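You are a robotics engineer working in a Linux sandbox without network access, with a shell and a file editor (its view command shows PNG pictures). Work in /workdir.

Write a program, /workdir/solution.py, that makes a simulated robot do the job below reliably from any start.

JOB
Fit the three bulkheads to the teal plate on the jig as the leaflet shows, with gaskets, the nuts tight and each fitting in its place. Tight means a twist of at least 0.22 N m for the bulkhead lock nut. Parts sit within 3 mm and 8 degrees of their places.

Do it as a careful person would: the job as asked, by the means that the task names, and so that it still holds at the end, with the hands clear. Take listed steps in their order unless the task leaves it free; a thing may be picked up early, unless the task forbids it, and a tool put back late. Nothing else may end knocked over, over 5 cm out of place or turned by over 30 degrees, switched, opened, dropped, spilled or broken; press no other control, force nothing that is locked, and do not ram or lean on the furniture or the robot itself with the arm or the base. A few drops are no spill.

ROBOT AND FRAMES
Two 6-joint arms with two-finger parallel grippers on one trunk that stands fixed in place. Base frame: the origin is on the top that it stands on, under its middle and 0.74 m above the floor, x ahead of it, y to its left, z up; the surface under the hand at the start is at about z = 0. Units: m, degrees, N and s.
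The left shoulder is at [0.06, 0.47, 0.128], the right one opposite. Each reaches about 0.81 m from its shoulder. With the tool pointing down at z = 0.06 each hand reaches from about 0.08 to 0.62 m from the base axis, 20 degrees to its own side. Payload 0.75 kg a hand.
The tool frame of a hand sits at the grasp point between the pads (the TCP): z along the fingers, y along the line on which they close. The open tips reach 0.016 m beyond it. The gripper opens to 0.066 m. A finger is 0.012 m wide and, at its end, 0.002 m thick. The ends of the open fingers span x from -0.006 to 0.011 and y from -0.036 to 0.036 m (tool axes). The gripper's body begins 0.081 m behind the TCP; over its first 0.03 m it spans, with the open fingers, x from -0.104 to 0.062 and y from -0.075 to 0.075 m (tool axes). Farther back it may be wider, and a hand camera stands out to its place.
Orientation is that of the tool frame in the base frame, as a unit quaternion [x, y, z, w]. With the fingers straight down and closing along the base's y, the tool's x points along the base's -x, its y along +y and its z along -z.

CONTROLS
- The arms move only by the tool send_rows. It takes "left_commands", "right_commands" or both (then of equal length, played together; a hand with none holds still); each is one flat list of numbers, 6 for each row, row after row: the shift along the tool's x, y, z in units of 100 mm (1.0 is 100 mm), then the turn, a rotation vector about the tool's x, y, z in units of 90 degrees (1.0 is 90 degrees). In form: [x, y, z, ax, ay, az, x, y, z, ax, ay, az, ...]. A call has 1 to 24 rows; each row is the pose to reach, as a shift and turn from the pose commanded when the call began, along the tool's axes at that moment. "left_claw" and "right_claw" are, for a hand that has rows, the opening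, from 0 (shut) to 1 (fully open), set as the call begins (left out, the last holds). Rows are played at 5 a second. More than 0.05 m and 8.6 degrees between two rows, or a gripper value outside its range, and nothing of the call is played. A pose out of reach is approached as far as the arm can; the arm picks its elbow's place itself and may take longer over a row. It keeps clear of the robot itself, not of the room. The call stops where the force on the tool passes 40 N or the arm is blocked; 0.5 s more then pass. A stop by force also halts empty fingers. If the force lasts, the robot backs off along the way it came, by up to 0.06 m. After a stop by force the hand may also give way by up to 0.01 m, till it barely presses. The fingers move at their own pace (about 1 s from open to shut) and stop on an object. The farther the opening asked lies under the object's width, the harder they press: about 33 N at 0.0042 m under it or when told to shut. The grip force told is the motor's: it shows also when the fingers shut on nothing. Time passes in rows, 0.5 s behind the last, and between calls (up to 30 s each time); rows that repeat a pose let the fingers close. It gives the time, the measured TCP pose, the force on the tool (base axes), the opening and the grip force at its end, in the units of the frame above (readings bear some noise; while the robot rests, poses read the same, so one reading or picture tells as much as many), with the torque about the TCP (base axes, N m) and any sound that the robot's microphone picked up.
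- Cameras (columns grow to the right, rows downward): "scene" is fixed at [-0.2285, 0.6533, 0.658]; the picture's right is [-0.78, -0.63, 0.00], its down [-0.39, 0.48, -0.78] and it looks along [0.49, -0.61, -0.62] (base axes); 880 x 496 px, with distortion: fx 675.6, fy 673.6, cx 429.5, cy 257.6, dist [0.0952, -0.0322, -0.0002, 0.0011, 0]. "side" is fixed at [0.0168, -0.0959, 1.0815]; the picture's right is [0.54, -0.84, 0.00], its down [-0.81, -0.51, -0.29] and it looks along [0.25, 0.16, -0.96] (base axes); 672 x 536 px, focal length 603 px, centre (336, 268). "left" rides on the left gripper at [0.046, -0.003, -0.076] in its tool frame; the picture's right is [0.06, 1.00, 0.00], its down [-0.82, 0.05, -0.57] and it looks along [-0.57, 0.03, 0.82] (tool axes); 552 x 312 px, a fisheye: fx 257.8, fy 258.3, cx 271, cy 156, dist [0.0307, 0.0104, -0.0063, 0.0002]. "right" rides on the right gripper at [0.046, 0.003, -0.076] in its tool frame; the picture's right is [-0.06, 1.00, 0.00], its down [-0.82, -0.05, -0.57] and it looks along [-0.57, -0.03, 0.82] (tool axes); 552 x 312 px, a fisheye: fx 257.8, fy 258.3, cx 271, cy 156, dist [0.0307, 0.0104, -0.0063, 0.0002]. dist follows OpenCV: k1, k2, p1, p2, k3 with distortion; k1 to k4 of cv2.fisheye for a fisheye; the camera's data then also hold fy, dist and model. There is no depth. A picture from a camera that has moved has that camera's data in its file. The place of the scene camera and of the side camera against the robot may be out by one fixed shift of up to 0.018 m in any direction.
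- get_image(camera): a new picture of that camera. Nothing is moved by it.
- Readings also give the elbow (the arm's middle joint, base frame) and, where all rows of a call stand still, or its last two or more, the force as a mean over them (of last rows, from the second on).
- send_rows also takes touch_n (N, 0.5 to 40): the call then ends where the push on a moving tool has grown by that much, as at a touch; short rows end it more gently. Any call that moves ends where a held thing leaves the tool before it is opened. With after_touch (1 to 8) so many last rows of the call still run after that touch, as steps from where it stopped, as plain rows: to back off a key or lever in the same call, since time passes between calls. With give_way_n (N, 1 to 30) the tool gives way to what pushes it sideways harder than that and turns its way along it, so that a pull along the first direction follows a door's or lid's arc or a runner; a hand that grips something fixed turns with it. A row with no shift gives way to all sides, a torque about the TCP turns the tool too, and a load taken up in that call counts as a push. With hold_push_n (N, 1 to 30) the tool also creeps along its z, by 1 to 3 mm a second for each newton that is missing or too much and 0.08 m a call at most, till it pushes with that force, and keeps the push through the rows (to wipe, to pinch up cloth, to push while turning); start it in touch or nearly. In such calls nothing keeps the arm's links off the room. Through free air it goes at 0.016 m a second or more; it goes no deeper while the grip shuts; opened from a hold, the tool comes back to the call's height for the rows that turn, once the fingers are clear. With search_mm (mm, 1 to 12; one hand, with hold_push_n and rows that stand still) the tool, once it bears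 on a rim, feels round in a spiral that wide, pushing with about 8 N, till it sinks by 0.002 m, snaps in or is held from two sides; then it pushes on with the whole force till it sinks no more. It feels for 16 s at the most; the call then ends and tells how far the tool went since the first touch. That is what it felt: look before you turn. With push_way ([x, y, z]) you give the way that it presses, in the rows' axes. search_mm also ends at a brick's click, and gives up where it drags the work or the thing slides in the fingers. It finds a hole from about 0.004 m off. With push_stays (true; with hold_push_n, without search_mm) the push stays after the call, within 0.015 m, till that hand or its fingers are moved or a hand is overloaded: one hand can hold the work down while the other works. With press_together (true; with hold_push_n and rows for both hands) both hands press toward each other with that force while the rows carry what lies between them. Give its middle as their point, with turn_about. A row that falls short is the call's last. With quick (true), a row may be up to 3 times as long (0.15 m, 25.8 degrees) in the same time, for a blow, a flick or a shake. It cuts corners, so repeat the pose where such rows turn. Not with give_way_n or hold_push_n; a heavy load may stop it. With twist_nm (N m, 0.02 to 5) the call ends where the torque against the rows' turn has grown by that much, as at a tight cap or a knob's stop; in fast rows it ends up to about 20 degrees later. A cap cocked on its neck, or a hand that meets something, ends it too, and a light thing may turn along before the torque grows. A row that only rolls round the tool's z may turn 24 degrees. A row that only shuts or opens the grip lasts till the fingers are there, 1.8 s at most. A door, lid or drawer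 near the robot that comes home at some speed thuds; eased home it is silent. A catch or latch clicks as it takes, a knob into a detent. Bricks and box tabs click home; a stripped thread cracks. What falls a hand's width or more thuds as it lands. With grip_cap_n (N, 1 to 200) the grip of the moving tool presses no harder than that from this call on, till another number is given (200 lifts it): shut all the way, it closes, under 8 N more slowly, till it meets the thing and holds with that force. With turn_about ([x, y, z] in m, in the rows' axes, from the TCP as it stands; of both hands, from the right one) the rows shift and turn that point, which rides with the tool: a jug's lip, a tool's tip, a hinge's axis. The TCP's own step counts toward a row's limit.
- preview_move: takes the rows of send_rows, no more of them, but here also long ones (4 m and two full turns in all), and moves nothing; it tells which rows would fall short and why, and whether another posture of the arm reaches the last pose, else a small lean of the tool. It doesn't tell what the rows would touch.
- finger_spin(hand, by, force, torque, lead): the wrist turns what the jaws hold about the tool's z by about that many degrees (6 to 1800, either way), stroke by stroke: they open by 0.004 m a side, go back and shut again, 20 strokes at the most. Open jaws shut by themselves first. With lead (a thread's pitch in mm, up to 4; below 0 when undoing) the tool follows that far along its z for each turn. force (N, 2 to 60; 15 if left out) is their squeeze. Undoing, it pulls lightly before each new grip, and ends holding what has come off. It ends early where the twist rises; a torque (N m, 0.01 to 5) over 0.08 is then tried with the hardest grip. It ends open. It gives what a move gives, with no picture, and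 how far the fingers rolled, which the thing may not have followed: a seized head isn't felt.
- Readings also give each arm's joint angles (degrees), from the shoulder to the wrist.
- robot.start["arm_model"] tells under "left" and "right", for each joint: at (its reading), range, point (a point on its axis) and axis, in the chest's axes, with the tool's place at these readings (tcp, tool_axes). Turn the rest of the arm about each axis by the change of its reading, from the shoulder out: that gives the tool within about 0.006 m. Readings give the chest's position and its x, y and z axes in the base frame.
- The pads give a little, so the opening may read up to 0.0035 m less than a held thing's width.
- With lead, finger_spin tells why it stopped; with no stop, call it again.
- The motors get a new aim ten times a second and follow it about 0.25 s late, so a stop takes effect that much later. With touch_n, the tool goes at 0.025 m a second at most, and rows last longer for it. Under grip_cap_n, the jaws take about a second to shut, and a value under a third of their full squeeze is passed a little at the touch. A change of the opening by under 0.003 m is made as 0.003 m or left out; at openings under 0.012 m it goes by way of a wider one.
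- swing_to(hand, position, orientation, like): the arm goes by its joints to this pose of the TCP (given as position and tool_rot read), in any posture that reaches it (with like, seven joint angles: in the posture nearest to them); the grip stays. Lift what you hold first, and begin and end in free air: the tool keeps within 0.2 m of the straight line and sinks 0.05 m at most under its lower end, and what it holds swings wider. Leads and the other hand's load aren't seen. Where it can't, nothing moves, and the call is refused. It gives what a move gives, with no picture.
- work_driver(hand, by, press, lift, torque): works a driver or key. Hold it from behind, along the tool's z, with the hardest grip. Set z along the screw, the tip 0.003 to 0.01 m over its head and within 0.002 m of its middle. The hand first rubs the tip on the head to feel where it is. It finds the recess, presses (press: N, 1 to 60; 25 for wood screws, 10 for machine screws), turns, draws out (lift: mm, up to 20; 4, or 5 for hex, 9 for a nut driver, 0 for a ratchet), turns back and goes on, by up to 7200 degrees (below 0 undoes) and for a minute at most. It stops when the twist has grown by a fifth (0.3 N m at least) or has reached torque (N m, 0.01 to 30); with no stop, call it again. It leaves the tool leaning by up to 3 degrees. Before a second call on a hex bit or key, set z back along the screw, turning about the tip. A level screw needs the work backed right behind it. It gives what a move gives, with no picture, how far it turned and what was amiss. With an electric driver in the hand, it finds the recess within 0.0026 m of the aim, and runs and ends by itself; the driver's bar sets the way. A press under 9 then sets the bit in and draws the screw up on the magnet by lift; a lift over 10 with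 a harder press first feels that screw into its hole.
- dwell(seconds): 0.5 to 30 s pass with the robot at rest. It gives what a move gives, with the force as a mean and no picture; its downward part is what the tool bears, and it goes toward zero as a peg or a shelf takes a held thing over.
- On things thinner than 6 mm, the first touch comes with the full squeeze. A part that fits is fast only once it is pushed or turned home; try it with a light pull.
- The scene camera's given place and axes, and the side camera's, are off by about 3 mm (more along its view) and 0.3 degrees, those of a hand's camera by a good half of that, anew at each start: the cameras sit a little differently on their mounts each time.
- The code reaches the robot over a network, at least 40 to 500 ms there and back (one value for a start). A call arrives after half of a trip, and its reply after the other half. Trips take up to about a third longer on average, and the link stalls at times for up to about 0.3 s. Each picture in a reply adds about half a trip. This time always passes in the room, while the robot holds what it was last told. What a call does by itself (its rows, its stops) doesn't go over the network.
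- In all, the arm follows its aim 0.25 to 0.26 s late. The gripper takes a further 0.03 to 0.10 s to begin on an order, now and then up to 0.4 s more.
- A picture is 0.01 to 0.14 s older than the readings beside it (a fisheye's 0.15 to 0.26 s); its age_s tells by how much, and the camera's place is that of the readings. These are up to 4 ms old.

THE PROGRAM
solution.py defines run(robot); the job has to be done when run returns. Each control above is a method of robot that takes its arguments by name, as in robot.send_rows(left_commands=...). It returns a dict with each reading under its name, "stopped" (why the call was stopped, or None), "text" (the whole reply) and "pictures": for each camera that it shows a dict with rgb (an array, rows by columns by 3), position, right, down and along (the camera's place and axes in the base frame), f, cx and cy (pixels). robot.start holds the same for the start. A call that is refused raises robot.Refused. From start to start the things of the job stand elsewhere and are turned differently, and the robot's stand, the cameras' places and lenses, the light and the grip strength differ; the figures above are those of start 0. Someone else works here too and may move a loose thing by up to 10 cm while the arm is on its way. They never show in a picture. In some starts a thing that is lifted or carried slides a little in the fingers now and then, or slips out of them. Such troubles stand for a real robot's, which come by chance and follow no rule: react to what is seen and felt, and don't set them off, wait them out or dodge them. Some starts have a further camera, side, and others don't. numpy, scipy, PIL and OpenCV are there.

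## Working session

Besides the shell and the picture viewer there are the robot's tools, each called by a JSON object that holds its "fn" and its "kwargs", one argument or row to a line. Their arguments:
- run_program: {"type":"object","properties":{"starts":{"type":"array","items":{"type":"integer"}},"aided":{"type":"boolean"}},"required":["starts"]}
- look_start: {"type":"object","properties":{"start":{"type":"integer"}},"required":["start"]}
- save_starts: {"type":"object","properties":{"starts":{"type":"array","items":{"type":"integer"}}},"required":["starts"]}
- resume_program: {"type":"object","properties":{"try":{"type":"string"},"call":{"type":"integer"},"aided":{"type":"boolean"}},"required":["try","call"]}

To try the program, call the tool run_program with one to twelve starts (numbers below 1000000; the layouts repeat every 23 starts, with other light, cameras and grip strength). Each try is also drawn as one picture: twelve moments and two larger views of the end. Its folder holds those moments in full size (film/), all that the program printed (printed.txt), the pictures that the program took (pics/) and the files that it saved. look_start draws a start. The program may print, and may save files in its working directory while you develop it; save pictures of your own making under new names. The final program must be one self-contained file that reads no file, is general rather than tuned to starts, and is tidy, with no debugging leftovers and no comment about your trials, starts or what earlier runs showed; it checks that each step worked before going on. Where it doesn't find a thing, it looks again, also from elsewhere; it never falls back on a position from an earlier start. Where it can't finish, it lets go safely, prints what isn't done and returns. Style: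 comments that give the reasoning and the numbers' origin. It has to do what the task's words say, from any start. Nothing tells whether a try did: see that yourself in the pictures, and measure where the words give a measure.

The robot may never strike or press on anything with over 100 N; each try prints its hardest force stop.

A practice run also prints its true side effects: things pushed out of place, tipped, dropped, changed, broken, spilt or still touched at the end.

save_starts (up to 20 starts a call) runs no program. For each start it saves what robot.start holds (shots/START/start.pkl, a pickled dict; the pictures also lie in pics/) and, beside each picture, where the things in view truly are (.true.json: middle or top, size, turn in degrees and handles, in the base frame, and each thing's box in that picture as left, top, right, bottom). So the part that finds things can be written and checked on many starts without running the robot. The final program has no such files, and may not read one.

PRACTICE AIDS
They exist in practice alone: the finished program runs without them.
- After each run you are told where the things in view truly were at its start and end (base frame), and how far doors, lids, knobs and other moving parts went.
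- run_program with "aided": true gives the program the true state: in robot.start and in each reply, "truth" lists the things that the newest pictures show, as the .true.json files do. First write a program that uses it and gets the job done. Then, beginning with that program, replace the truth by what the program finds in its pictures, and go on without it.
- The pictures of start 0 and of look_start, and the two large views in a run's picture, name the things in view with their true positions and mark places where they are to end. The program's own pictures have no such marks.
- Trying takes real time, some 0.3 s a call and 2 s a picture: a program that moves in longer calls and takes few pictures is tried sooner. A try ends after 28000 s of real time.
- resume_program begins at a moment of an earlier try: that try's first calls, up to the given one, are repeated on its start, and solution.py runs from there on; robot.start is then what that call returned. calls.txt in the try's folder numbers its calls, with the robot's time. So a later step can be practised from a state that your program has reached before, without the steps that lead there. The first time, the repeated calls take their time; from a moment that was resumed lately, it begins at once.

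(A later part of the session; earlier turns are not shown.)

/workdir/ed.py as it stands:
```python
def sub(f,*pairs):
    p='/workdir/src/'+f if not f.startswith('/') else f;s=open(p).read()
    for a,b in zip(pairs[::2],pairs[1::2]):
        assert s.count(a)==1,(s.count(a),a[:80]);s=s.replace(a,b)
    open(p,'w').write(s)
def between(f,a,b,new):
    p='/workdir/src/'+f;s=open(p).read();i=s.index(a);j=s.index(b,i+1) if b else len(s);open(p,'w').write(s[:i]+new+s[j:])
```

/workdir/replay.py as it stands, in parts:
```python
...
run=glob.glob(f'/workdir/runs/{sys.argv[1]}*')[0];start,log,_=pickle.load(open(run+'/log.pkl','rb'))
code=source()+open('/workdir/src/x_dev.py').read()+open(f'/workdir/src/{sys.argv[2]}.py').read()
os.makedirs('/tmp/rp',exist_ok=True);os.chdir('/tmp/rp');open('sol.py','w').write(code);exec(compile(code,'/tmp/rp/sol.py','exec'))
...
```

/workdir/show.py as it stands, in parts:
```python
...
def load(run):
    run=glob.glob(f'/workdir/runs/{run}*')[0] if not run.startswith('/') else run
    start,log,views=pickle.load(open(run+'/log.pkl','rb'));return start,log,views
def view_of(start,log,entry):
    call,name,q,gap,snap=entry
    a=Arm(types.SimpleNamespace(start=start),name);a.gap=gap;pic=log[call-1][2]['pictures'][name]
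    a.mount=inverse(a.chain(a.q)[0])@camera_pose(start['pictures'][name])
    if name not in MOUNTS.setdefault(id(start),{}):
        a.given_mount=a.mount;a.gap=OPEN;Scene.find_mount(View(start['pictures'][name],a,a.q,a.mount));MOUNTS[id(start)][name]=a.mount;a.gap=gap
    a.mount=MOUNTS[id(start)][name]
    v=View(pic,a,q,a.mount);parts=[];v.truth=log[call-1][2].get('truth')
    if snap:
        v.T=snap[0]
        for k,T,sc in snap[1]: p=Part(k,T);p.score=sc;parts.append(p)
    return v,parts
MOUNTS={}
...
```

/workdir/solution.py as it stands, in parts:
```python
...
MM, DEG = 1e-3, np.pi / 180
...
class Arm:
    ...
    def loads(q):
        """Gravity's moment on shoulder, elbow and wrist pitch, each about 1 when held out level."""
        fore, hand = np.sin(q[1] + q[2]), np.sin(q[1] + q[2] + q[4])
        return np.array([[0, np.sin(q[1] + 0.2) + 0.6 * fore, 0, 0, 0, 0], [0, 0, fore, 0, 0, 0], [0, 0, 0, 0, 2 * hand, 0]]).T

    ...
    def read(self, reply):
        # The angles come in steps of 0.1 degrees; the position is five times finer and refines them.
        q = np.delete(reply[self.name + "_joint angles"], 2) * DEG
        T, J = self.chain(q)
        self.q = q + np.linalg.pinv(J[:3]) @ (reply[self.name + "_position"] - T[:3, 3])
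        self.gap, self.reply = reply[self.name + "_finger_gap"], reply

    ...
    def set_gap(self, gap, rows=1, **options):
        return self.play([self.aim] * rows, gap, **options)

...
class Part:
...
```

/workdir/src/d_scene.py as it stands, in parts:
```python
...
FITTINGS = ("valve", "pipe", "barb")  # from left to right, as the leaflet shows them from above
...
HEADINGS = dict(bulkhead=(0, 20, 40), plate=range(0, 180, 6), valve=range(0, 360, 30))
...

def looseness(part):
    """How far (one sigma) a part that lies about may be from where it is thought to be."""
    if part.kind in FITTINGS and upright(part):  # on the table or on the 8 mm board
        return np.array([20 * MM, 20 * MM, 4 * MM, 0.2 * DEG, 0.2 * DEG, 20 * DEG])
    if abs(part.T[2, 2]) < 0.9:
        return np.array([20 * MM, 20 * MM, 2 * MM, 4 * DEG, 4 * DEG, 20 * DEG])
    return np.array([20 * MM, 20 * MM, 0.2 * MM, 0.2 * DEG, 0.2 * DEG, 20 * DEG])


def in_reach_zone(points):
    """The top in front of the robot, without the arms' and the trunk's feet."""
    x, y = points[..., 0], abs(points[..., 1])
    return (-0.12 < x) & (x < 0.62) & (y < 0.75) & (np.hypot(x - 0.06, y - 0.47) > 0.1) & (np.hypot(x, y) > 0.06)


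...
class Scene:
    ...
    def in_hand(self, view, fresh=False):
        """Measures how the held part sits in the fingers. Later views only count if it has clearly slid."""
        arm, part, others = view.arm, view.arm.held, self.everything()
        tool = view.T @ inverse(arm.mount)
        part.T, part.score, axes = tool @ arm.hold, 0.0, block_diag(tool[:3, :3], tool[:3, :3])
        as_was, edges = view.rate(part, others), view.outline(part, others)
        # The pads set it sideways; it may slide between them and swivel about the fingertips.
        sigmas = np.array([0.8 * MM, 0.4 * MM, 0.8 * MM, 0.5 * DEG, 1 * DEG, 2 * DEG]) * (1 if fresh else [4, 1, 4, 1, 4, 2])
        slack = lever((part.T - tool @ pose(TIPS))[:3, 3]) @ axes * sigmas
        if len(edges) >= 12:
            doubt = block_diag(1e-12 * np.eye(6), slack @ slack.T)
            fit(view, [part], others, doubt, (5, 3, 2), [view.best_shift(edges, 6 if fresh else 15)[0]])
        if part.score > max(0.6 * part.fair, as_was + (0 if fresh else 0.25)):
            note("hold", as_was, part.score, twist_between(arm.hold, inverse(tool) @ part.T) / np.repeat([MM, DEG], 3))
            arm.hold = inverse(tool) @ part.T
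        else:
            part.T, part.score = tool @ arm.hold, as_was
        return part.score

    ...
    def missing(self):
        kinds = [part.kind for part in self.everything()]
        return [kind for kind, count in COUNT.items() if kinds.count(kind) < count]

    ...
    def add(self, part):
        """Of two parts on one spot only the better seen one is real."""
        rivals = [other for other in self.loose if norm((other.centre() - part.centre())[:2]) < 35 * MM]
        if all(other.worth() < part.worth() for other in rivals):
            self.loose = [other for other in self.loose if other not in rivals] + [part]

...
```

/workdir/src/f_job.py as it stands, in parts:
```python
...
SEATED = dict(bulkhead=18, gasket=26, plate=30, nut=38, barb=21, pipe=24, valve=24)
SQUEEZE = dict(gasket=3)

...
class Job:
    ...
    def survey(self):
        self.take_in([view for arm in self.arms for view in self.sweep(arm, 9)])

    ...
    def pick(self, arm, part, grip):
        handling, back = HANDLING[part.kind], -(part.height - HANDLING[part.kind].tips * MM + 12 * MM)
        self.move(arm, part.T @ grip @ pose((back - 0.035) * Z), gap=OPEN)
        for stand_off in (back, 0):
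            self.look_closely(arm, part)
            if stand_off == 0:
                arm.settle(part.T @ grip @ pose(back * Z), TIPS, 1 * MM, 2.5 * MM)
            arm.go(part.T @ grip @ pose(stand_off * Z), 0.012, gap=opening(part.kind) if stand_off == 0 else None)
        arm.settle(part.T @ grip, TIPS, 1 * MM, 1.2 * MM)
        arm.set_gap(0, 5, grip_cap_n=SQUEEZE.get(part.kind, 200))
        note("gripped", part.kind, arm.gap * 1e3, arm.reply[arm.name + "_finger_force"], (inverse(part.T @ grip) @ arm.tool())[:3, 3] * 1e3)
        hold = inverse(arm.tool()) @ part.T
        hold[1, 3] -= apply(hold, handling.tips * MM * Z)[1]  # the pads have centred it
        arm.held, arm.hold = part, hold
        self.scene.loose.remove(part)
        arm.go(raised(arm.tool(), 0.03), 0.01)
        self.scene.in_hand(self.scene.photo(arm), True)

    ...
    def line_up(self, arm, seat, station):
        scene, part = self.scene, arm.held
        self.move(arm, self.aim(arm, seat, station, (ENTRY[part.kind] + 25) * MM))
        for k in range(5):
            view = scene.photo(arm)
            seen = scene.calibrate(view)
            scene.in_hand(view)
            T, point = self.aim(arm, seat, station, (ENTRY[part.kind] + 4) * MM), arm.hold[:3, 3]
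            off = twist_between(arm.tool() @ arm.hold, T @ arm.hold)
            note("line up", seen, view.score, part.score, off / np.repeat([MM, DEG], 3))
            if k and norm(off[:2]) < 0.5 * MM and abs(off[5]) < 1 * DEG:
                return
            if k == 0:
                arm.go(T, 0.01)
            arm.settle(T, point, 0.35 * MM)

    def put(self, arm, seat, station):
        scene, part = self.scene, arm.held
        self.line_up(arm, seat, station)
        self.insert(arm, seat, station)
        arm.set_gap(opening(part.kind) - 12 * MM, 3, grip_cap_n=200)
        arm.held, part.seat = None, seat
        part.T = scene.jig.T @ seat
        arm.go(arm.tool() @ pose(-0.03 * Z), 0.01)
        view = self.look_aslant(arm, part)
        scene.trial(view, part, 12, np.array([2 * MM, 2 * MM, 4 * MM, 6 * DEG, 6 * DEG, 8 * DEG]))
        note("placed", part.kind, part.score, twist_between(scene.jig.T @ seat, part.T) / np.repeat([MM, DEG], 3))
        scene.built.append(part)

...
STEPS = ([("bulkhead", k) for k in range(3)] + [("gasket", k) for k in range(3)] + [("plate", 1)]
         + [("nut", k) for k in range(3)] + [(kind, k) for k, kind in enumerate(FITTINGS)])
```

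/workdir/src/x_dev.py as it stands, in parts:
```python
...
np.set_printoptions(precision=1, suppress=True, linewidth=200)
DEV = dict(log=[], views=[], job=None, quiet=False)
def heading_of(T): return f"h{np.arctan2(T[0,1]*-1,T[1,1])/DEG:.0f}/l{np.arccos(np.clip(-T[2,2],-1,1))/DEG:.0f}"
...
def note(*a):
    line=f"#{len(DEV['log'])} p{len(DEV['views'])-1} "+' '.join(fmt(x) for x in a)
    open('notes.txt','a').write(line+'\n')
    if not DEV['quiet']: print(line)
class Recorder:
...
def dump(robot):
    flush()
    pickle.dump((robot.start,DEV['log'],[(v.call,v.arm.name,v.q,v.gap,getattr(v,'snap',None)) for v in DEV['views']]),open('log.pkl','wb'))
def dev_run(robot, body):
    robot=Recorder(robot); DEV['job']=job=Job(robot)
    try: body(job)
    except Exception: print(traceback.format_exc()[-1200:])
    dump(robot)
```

{"fn": "run_program", "kwargs": {
  "starts": [1]
}}

```text
start 1: the program ran to its end; ended at 391 s after 192 calls; force stops 0; side effects: none; picture: runs/013_start1/film.png
truly, at the start (base frame, m): bulkhead plate middle [0.193, 0.333, 0.024], turned -95.0 degrees; small bulkhead middle [0.044, 0.118, 0.016], turned 116.0 degrees; bulkhead gasket middle [0.264, 0.078, 0.019], turned -94.0 degrees; small bulkhead middle [0.328, 0.153, 0.016], turned -93.0 degrees; bulkhead gasket middle [0.26, 0.008, 0.019], turned -94.0 degrees; small bulkhead middle [0.329, 0.301, 0.016], turned 3.0 degrees; bulkhead gasket middle [0.255, -0.062, 0.019], turned -94.0 degrees; drain valve middle [0.41, -0.297, 0.044], turned 104.0 degrees; overflow pipe middle [0.132, -0.359, 0.048], turned 140.0 degrees; return barb middle [0.281, -0.418, 0.037], turned -34.0 degrees; bulkhead lock nut middle [0.023, -0.265, 0.008], turned 172.0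 degrees; bulkhead lock nut middle [0.09, -0.104, 0.008], turned 158.0 degrees; bulkhead lock nut middle [0.319, -0.207, 0.008], turned -73.0 degrees; bulkhead leaflet middle [0.487, 0.096, 0.133], turned -94.0 degrees; gasket board middle [0.26, 0.008, 0.009], turned -94.0 degrees; fitting board middle [0.225, -0.28, 0.014], turned -90.0 degrees
truly, at the end (base frame, m): bulkhead plate middle [0.193, 0.333, 0.024], turned -95.0 degrees; small bulkhead middle [0.158, 0.0, 0.034], turned 90.0 degrees; bulkhead gasket middle [0.156, 0.121, 0.024], turned 67.0 degrees; small bulkhead middle [0.158, -0.098, 0.04], turned -150.0 degrees; bulkhead gasket middle [0.26, 0.008, 0.019], turned -94.0 degrees; small bulkhead middle [0.164, 0.069, 0.04], turned -29.0 degrees; bulkhead gasket middle [0.255, -0.062, 0.019], turned -94.0 degrees; drain valve middle [0.41, -0.297, 0.044], turned 104.0 degrees; overflow pipe middle [0.132, -0.359, 0.048], turned 140.0 degrees; return barb middle [0.281, -0.418, 0.037], turned -34.0 degrees; bulkhead lock nut middle [0.023, -0.265, 0.008], turned 172.0 degrees; bulkhead lock nut middle [0.09, -0.104, 0.008], turned 158.0 degrees; bulkhead lock nut middle [0.319, -0.207, 0.008], turned -73.0 degrees; gasket board middle [0.26, 0.008, 0.009], turned -94.0 degrees; plate rest middle [0.193, 0.333, 0.01], turned -95.0 degrees; bulkhead leaflet middle [0.487, 0.096, 0.133], turned -94.0 degrees
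ft 1.94 [0.049 0.118 0.000] h-64/l0 h-90/l0
#103 p28 gripped bulkhead 28.00 30.60 [-0.5 -0.6 0.4]
#105 p29 hold 0.54 0.93 [-0.5 -0.2 0.2 0.1 0.3 0.1]
#108 p30 hold 0.29 0.86 [0.3 0.2 0.9 -0.2 1.8 5.8]
#108 p30 line up True 0.68 0.86 [-1.2 0.4 -19.7 -1.7 0.4 5.9]
#120 p31 line up True 0.74 0.60 [-0.3 -0.2 -1.2 -0.1 0.1 0.1]
#121 p31 inserted [-0.6 -0.3 -0.5 0.2 0.1 -0.1] [1.2 -6.8 0.3]
#126 p32 placed bulkhead 0.85 [-0.1 1.9 5.1 -6.6 -0.6 -0.1]
#126 p32 direct bulkhead 2 left 1.86 [0.333 0.155 0.000] h-33/l0 h-90/l0
#135 p34 gripped bulkhead 28.00 30.30 [-0.4 -0.1 0.3]
#137 p35 hold 0.76 0.91 [-0.1 -0.2 0.5 0.2 0.1 -0.2]
#140 p36 line up True 0.57 0.90 [1.9 1.0 -28.8 0.9 0.0 0.2]
#150 p37 hold 0.51 0.79 [4.0 -0.1 0.9 -0.1 0.0 -0.1]
#150 p37 line up True 0.65 0.79 [0.2 -3.1 1.0 0.4 0.2 -0.0]
#156 p38 hold 0.09 0.79 [3.1 -0.1 1.3 -0.1 0.8 -0.0]
#156 p38 line up True 0.68 0.79 [0.0 -3.6 1.1 -0.8 -0.0 -0.1]
#160 p39 hold 0.10 0.76 [3.5 -0.5 -0.3 0.2 0.4 -0.1]
#160 p39 line up True 0.61 0.76 [0.3 -3.2 1.6 -0.4 0.2 -0.2]
#172 p40 hold 0.11 0.70 [3.3 -0.0 2.6 0.0 1.9 0.0]
#172 p40 line up True 0.74 0.70 [0.1 -3.6 1.9 -1.7 -0.1 0.1]
#175 p40 inserted [-0.2 -0.2 0.4 -0.2 -0.0 -0.4] [2.1 -7.7 -0.5]
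#179 p41 placed bulkhead 0.33 [-1.7 -3.2 10.1 6.1 5.4 -3.6]
#179 p41 direct gasket 0 left 1.95 [0.268 0.078 0.017] h-94/l0 h-75/l0
#188 p43 gripped gasket 29.00 2.60 [-0.153 0.668 -0.151]
#192 p44 STOP send_rows stopped in row 11 (left hand): the held thing left the tool; the commanded pose is now the measured one
Traceback (most recent call last):
  File "solution.py", line 1505, in dev_run
    try: body(job)
         ~~~~^^^^^
  File "solution.py", line 1511, in body
    for kind,k in STEPS[:7]: job.fit_part(kind,k)
                             ~~~~~~~~~~~~^^^^^^^^
  File "solution.py", line 1432, in fit_part
    return self.bring(kind, station)
           ~~~~~~~~~~^^^^^^^^^^^^^^^
  File "solution.py", line 1448, in bring
    return self.put(arm, seat, station)
           ~~~~~~~~^^^^^^^^^^^^^^^^^^^^
  File "solution.py", line 1388, in put
    self.line_up(arm, seat, station)
    ~~~~~~~~~~~~^^^^^^^^^^^^^^^^^^^^
  File "solution.py", line 1372, in line_up
    self.move(arm, self.aim(arm, seat, station, (ENTRY[part.kind] + 25) * MM))
    ~~~~~~~~~^^^^^^^^^^^^^^^^^^^^^^^^^^^^^^^^^^^^^^^^^^^^^^^^^^^^^^^^^^^^^^^^^
  File "solution.py", line 1244, in move
    raise Trouble(f"the {arm.name} arm was stopped on its way")
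<run_path>.Trouble: the left arm was stopped on its way
```

```bash
cd /workdir && head -20 runs/013_start1/notes.txt; python show.py 013 21,22,23,30,36,37,42,43,44 2 3 130,0,420,170
```

```text
#45 p17 direct bulkhead 0 left 1.98 [0.334 0.303 0.000] h-42/l0 h-75/l0
#54 p19 gripped bulkhead 27.80 30.00 [-0.1 0.2 0.5]
#56 p20 hold 0.14 0.63 [0.2 -0.8 1.1 0.2 -0.4 -0.3]
#59 p21 line up True 0.68 0.33 [-0.2 -1.5 -17.2 -0.5 0.1 0.1]
#61 p22 hold 0.11 0.83 [3.6 -0.3 1.9 0.0 -1.3 0.1]
#61 p22 line up True 0.70 0.83 [1.2 -3.4 1.7 1.2 0.4 0.1]
#71 p23 hold 0.27 0.75 [3.0 -0.4 1.4 0.5 1.0 0.2]
#71 p23 line up True 0.70 0.75 [0.9 -3.3 0.6 -0.3 -0.7 0.0]
#79 p24 hold 0.09 0.72 [3.5 -0.2 1.2 -0.0 1.0 0.1]
#79 p24 line up True 0.70 0.72 [1.3 -3.4 1.2 -0.5 -0.5 -0.1]
#88 p25 hold 0.17 0.70 [3.1 -0.4 1.2 0.1 0.1 -0.2]
#88 p25 line up True 0.70 0.70 [0.9 -3.0 1.1 0.2 -0.1 0.1]
#93 p25 inserted [0.6 -1.7 5.2 -0.7 -0.3 -0.1] [0.3 2.0 0.1]
#97 p26 placed bulkhead 0.16 [2.1 -3.8 7.5 5.0 0.9 -15.2]
#97 p26 direct bulkhead 1 left 1.94 [0.049 0.118 0.000] h-64/l0 h-90/l0
#103 p28 gripped bulkhead 28.00 30.60 [-0.5 -0.6 0.4]
#105 p29 hold 0.54 0.93 [-0.5 -0.2 0.2 0.1 0.3 0.1]
#108 p30 hold 0.29 0.86 [0.3 0.2 0.9 -0.2 1.8 5.8]
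#108 p30 line up True 0.68 0.86 [-1.2 0.4 -19.7 -1.7 0.4 5.9]
#120 p31 line up True 0.74 0.60 [-0.3 -0.2 -1.2 -0.1 0.1 0.1]
```

View /workdir/v/a.png

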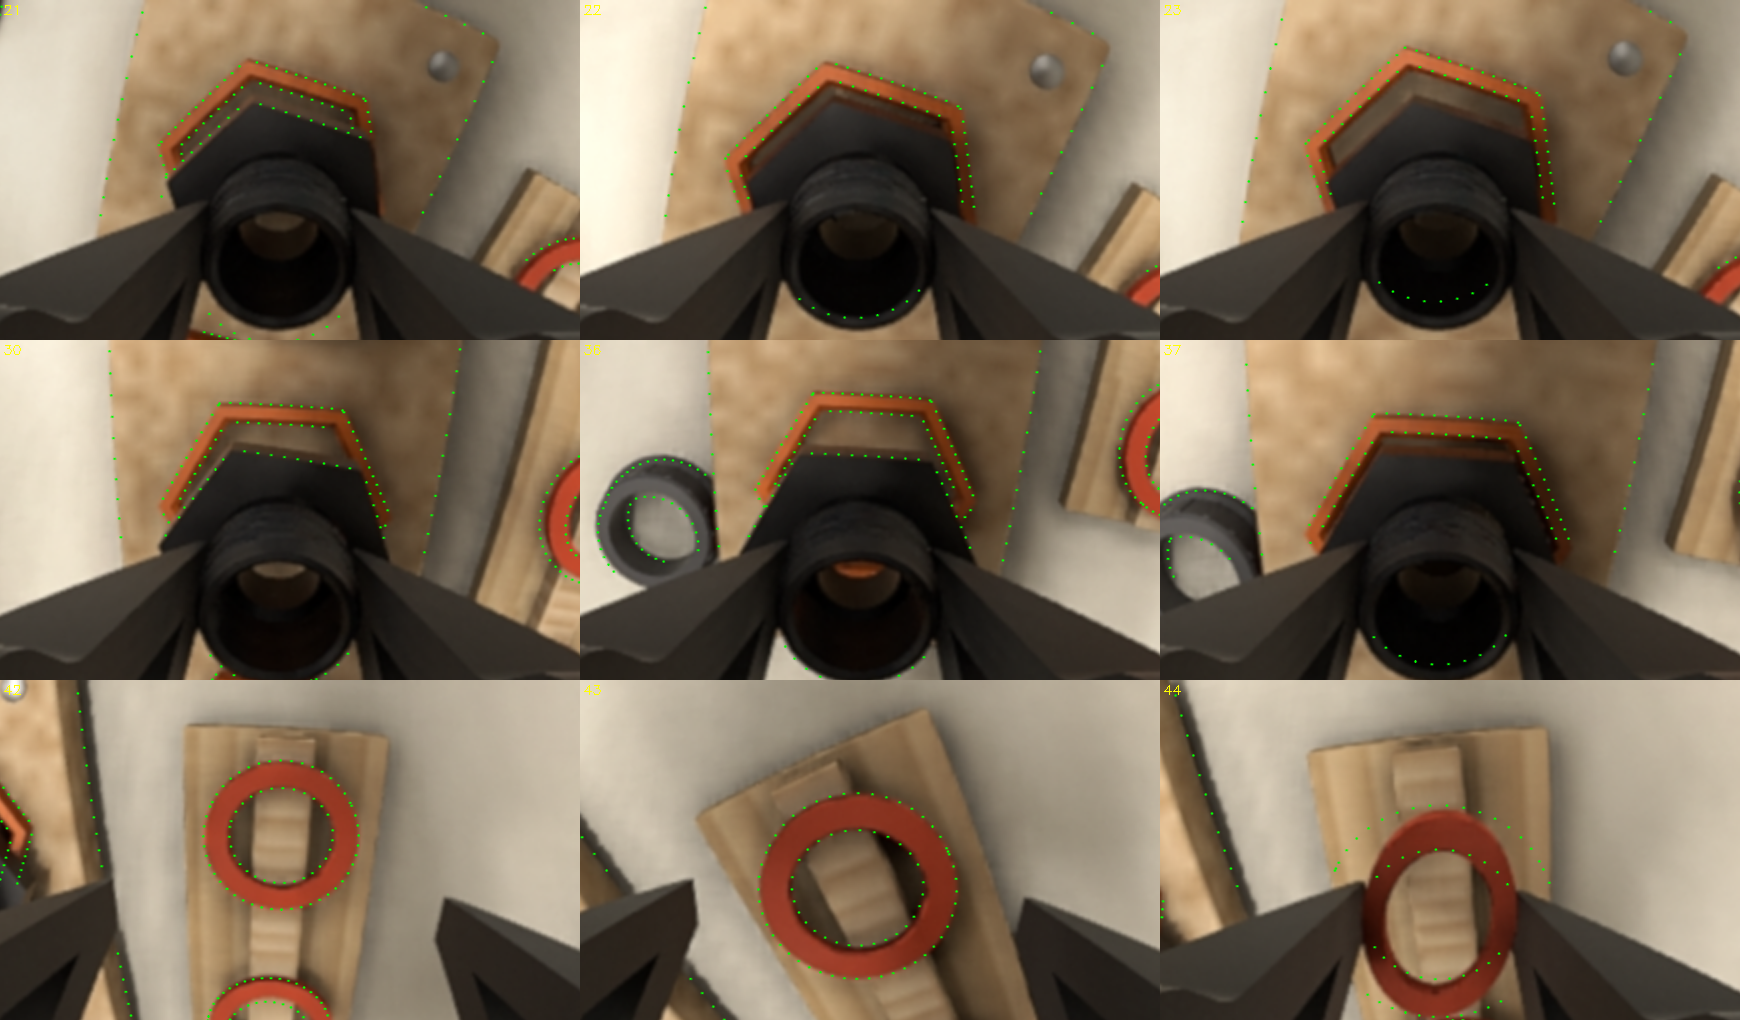

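```bash
cd /workdir && cat >> src/x_dev.py <<'E'
ARM_STATE=('errors','extra_lag','q','gap','aim','aim_known','mount','given_mount','hold')
def checkpoint(job,label):
    P=lambda p:p and {k:v for k,v in vars(p).items() if k in('kind','T','score','distance','seat')}
    S=job.scene
    st=dict(arms=[{**{k:getattr(a,k) for k in ARM_STATE},'held':P(a.held),'parked':a in job.parked} for a in job.arms],jig=P(S.jig),loose=[P(p) for p in S.loose],built=[P(p) for p in S.built],
            leaflet=S.leaflet,votes=S.votes.astype(np.uint8),doubt=S.doubt,ridge=job.planner.ridge,label=label,pictures={h:p for h,p in job.robot.start['pictures'].items() if h in('left','right')})
    pickle.dump(st,open(f'ck{len(DEV["log"])+DEV.get("base",0)}.pkl','wb'))
_fit_part=Job.fit_part
def fit_part(self,*a):
    checkpoint(self,a);note('==',*a);return _fit_part(self,*a)
Job.fit_part=fit_part
CHECKPOINT=None
def dev_run(robot, body):
    robot=Recorder(robot)
    if CHECKPOINT:
        import base64
        st=pickle.loads(gzip.decompress(base64.b64decode(CHECKPOINT[1])));DEV['base']=CHECKPOINT[0]
        robot.start={**st['readings'],**robot.start,'pictures':st['pictures']}
    DEV['job']=job=Job(robot);DEV['label']=None
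    if CHECKPOINT:
        def P(d):
            if d: p=Part(d['kind'],d['T']);vars(p).update(d);return p
        for a,d in zip(job.arms,st['arms']):
            for k in ARM_STATE: setattr(a,k,d[k])
            a.held=P(d['held'])
            if d['parked']: job.parked.add(a)
        S=job.scene;S.jig=P(st['jig']);S.loose=[P(d) for d in st['loose']];S.built=[P(d) for d in st['built']]
        S.leaflet,S.votes,S.doubt,job.planner.ridge,DEV['label']=st['leaflet'],st['votes'].astype(float),st['doubt'],st['ridge'],st['label']
    try: body(job)
    except Exception: print(traceback.format_exc()[-500:]);open('notes.txt','a').write(traceback.format_exc())
    checkpoint(job,None);dump(robot)
E
python - <<'E'
from ed import *
s=open('src/x_dev.py').read();i=s.index("def dev_run");j=s.index("ARM_STATE=");s=s[:i]+s[j:]
s=s.replace("""line=f"#{len(DEV['log'])} p""","""line=f"#{len(DEV['log'])+DEV.get('base',0)} p""").replace("quiet=False","quiet=True")
s=s.replace("[(v.call,v.arm.name,v.q,v.gap,getattr(v,'snap',None)) for v in DEV['views']]","[(v.call,v.arm.name,v.q,v.gap,getattr(v,'snap',None),v.arm.mount) for v in DEV['views']]")
open('src/x_dev.py','w').write(s)
between('d_scene.py','def looseness(','def in_reach_zone','''def looseness(part):
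    """How far (one sigma) a part that lies about may be from where it is thought to be."""
    if abs(part.T[2, 2]) < 0.9:
        return np.array([20 * MM, 20 * MM, 2 * MM, 4 * DEG, 4 * DEG, 20 * DEG])
    height = 4 * MM if part.kind in FITTINGS else 0.2 * MM  # fittings may stand on an 8 mm board
    return np.array([20 * MM, 20 * MM, height, 0.2 * DEG, 0.2 * DEG, (20 if part.kind in HEADINGS else 0.01) * DEG])


''')
sub('f_job.py',"            scene.in_hand(view)\n            T, point","            if k == 0:\n                scene.in_hand(view)\n            T, point",
'arm.set_gap(0, 5, grip_cap_n=SQUEEZE.get(part.kind, 200))','arm.set_gap(SQUEEZE.get(part.kind, 0) * MM, 5)',"SQUEEZE = dict(gasket=3)","SQUEEZE = dict(gasket=41)",
"3, grip_cap_n=200)\n        arm.held, part.seat","3)\n        arm.held, part.seat","3, grip_cap_n=200)\n        part.T","3)\n        part.T")
sub('d_scene.py',"* (1 if fresh else [4, 1, 4, 1, 4, 2])","* (1 if fresh else [4, 1, 4, 1, 4, 2])\n        if part.kind not in HEADINGS:\n            sigmas[5] = 0.01 * DEG")
sub('/workdir/show.py',"call,name,q,gap,snap=entry","call,name,q,gap,snap=entry[:5]","    a.mount=MOUNTS[id(start)][name]\n","    a.mount=entry[5] if len(entry)>5 else MOUNTS[id(start)][name]\n")
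E
cat > mk.py <<'E'
# mk.py xN [RUN CALL] : builds solution.py, with the state saved at that call of that run
import sys,glob,pickle,gzip,base64
code=''.join(open(f).read() for f in sorted(glob.glob('src/[a-h]_*.py')))+open('src/x_dev.py').read()+open(f'src/{sys.argv[1]}.py').read()
if sys.argv[2:]:
    run=glob.glob(f'runs/{sys.argv[2]}*')[0];st=pickle.load(open(f'{run}/ck{sys.argv[3]}.pkl','rb'))
    st['readings']={k:v for k,v in pickle.load(open(run+'/log.pkl','rb'))[0].items() if k.startswith(('left_','right_'))}
    code+=f"\nCHECKPOINT=({sys.argv[3]},{base64.b64encode(gzip.compress(pickle.dumps(st)))!r})\n";print(run,st['label'])
open('solution.py','w').write(code);compile(code,'s','exec')
E
cat > src/x5.py <<'E'
def body(job):
    if not job.scene.jig:
        job.survey();note('missing',str(job.scene.missing()),len(job.scene.loose))
    for kind,k in STEPS[len(job.scene.built):7]: job.fit_part(kind,k)
def run(robot): dev_run(robot,body)
E
python mk.py x5; python show.py 013 20,29,35 3 3 180,20,370,175
```

```text
(no output)
```

View /workdir/v/a.png

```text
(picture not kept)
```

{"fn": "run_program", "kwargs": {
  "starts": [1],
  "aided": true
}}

```text
start 1: the program ran to its end; ended at 479 s after 237 calls; force stops 0; side effects: bh plate is still touched; picture: runs/014_start1/film.png
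truly, at the start (base frame, m): bulkhead plate middle [0.193, 0.333, 0.024], turned -95.0 degrees; small bulkhead middle [0.044, 0.118, 0.016], turned 116.0 degrees; bulkhead gasket middle [0.264, 0.078, 0.019], turned -94.0 degrees; small bulkhead middle [0.328, 0.153, 0.016], turned -93.0 degrees; bulkhead gasket middle [0.26, 0.008, 0.019], turned -94.0 degrees; small bulkhead middle [0.329, 0.301, 0.016], turned 3.0 degrees; bulkhead gasket middle [0.255, -0.062, 0.019], turned -94.0 degrees; drain valve middle [0.41, -0.297, 0.044], turned 104.0 degrees; overflow pipe middle [0.132, -0.359, 0.048], turned 140.0 degrees; return barb middle [0.281, -0.418, 0.037], turned -34.0 degrees; bulkhead lock nut middle [0.023, -0.265, 0.008], turned 172.0 degrees; bulkhead lock nut middle [0.09, -0.104, 0.008], turned 158.0 degrees; bulkhead lock nut middle [0.319, -0.207, 0.008], turned -73.0 degrees; bulkhead leaflet middle [0.487, 0.096, 0.133], turned -94.0 degrees; gasket board middle [0.26, 0.008, 0.009], turned -94.0 degrees; fitting board middle [0.225, -0.28, 0.014], turned -90.0 degrees
truly, at the end (base frame, m): bulkhead plate middle [0.157, 0.0, 0.078], turned -90.0 degrees; small bulkhead middle [0.158, 0.0, 0.034], turned 90.0 degrees; bulkhead gasket middle [0.265, 0.078, 0.019], turned -94.0 degrees; small bulkhead middle [0.158, -0.085, 0.034], turned -150.0 degrees; bulkhead gasket middle [0.259, 0.008, 0.019], turned -94.0 degrees; small bulkhead middle [0.158, 0.084, 0.034], turned -30.0 degrees; bulkhead gasket middle [0.254, -0.062, 0.019], turned -93.0 degrees; drain valve middle [0.41, -0.297, 0.044], turned 104.0 degrees; overflow pipe middle [0.132, -0.359, 0.048], turned 140.0 degrees; return barb middle [0.281, -0.418, 0.037], turned -34.0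 degrees; bulkhead lock nut middle [0.023, -0.265, 0.008], turned 172.0 degrees; bulkhead lock nut middle [0.09, -0.104, 0.008], turned 158.0 degrees; bulkhead lock nut middle [0.319, -0.207, 0.008], turned -73.0 degrees; gasket board middle [0.26, 0.008, 0.009], turned -94.0 degrees; fitting board middle [0.225, -0.28, 0.014], turned -90.0 degrees; bulkhead leaflet middle [0.487, 0.096, 0.133], turned -94.0 degrees
 station)
           ~~~~~~~~~~^^^^^^^^^^^^^^^
  File "solution.py", line 1450, in bring
    return self.put(arm, seat, station)
           ~~~~~~~~^^^^^^^^^^^^^^^^^^^^
  File "solution.py", line 1390, in put
    self.line_up(arm, seat, station)
    ~~~~~~~~~~~~^^^^^^^^^^^^^^^^^^^^
  File "solution.py", line 1381, in line_up
    note("line up", seen, view.score, part.score, off / np.repeat([MM, DEG], 3))
                          ^^^^^^^^^^
AttributeError: 'View' object has no attribute 'score'
```

```bash
cd /workdir && cat runs/014_start1/notes.txt
```

```text
#45 p17 missing [] 14
#45 p17 == bulkhead 0
#45 p17 direct bulkhead 0 left 1.98 [0.334 0.303 0.000] h-42/l0 h-75/l0
#49 p18 lost bulkhead [0.334 0.303 0.016]
#49 p18 direct bulkhead 0 left 1.98 [0.362 0.360 0.000] h-28/l0 h-60/l0
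#55 p20 gripped bulkhead 28.00 30.30 [-0.6 -0.4 0.6]
#57 p21 hold 0.42 0.91 [-1.3 -0.1 0.9 0.1 -1.1 -0.2]
#60 p22 line up True 0.67 0.92 [-1.0 -1.9 -18.1 -0.2 -0.0 -0.4]
#62 p23 line up True 0.69 0.92 [0.1 0.3 0.9 -0.2 0.2 0.2]
#63 p23 inserted [0.4 -0.2 0.8 0.0 -0.1 -0.0] [-1.0 4.0 -2.9]
#68 p24 placed bulkhead 0.71 [-2.0 3.5 10.5 -6.8 -4.5 0.4]
#68 p24 == bulkhead 1
#68 p24 direct bulkhead 1 left 1.94 [0.048 0.118 0.000] h-64/l0 h-90/l0
#75 p26 gripped bulkhead 28.00 29.90 [-0.1 -0.1 0.4]
#77 p27 hold 0.70 0.93 [-0.4 -0.2 0.6 0.1 0.1 0.2]
#80 p28 line up True 0.68 0.80 [-1.2 -0.3 -21.9 0.2 0.0 0.1]
#82 p29 line up True 0.70 0.80 [0.5 0.1 0.5 0.1 0.2 0.2]
#87 p30 line up True 0.70 0.80 [-0.2 0.1 0.7 0.2 0.2 -0.3]
#88 p30 inserted [-0.3 -0.1 -0.1 -0.0 -0.2 -0.1] [1.7 -7.0 0.9]
#93 p31 placed bulkhead 0.82 [0.0 3.2 7.1 -6.7 0.4 -0.9]
#93 p31 == bulkhead 2
#93 p31 direct bulkhead 2 left 1.86 [0.332 0.155 0.000] h-34/l0 h-90/l0
#99 p33 gripped bulkhead 28.00 30.10 [-0.8 -0.3 0.1]
#101 p34 hold 0.67 0.90 [-0.3 -0.2 0.7 0.1 0.0 -0.0]
#104 p35 line up True 0.60 0.85 [1.4 1.7 -30.8 1.2 0.1 0.2]
#109 p36 line up True 0.67 0.85 [0.4 0.6 -1.0 -0.0 0.4 0.1]
#119 p37 line up True 0.66 0.85 [-0.6 -0.4 -0.7 -0.4 0.3 0.3]
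#121 p38 line up True 0.77 0.85 [-0.1 0.2 0.3 -0.2 0.4 -0.1]
#122 p38 inserted [-0.1 -0.2 -0.1 -0.0 0.1 -0.1] [-1.6 6.2 -2.5]
#127 p39 placed bulkhead 0.88 [-0.0 2.7 6.3 -5.6 0.2 1.1]
#127 p39 == gasket 0
#127 p39 direct gasket 0 left 1.95 [0.268 0.078 0.017] h-93/l0 h-75/l0
#134 p41 gripped gasket 41.00 0.10 [-0.679 0.091 -0.023]
#139 p43 line up True 0.67 0.02 [1.1 0.9 -20.8 -0.2 0.0 0.2]
#142 p44 line up True 0.57 0.02 [-1.6 -2.5 0.7 -0.1 -0.0 0.3]
#147 p45 line up True 0.66 0.02 [-2.1 1.1 -0.2 0.5 0.0 0.3]
#150 p46 line up True 0.63 0.02 [2.2 -0.9 -0.5 0.1 -0.1 -0.1]
#153 p47 line up True 0.64 0.02 [-1.0 2.3 -0.5 0.4 -0.1 0.0]
#160 p47 inserted [-0.1 0.6 -1.4 0.2 0.0 -0.0] [0.0 -2.6 -1.0]
#165 p48 placed gasket 0.10 [0.6 0.9 -0.8 0.5 0.8 0.1]
#165 p48 == gasket 1
#165 p48 direct gasket 1 left 1.89 [0.264 0.008 0.017] h-93/l0 h-75/l0
#173 p50 gripped gasket 41.30 1.10 [-0.6 0.1 0.4]
#178 p52 line up True 0.64 0.02 [-1.6 1.2 -20.3 0.2 -0.0 0.1]
#183 p53 line up True 0.59 0.02 [-0.2 0.6 -0.3 -0.1 0.2 0.2]
#194 p54 line up True 0.62 0.02 [0.2 0.3 0.9 -0.3 0.2 0.1]
#195 p54 inserted [0.2 -0.2 -1.6 0.2 0.0 0.0] [-0.7 -0.8 -1.1]
#200 p55 placed gasket 0.18 [1.4 1.1 -2.7 5.7 1.9 0.2]
#200 p55 == gasket 2
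#200 p55 direct gasket 2 right 1.80 [0.260 -0.062 0.017] h87/l0 h75/l0
#209 p57 gripped gasket 41.30 0.70 [-0.1 0.5 -0.8]
#214 p59 line up True 0.55 0.02 [-1.4 3.3 -20.3 -0.1 0.1 -0.2]
#216 p60 line up True 0.55 0.02 [0.1 -0.1 -0.2 -0.2 -0.0 -0.3]
#217 p60 inserted [0.1 0.5 -0.9 -0.1 0.0 0.2] [-0.9 2.2 -1.7]
#222 p61 placed gasket 0.09 [0.9 0.5 1.1 0.2 -3.0 -0.1]
#222 p61 == plate 1
#222 p61 direct plate 1 left 1.94 [0.197 0.335 0.020] h-94/l0 h-90/l0
#231 p63 gripped plate 57.30 29.70 [-0.8 -0.1 0.1]
#233 p64 hold 0.60 0.93 [-0.8 -0.1 0.2 -0.1 -0.1 0.1]
Traceback (most recent call last):
  File "solution.py", line 1533, in dev_run
    try: body(job)
         ~~~~^^^^^
  File "solution.py", line 1539, in body
    for kind,k in STEPS[len(job.scene.built):7]: job.fit_part(kind,k)
                                                 ~~~~~~~~~~~~^^^^^^^^
  File "solution.py", line 1514, in fit_part
    checkpoint(self,a);note('==',*a);return _fit_part(self,*a)
                                            ~~~~~~~~~^^^^^^^^^
  File "solution.py", line 1434, in fit_part
    return self.bring(kind, station)
           ~~~~~~~~~~^^^^^^^^^^^^^^^
  File "solution.py", line 1450, in bring
    return self.put(arm, seat, station)
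           ~~~~~~~~^^^^^^^^^^^^^^^^^^^^
  File "solution.py", line 1390, in put
    self.line_up(arm, seat, station)
    ~~~~~~~~~~~~^^^^^^^^^^^^^^^^^^^^
  File "solution.py", line 1381, in line_up
    note("line up", seen, view.score, part.score, off / np.repeat([MM, DEG], 3))
                          ^^^^^^^^^^
AttributeError: 'View' object has no attribute 'score'
```

```bash
cd /workdir && python show.py 014 24,31,39,41,42,44,45,64,65 1.6 3 90,0,460,190
```

```text
(no output)
```

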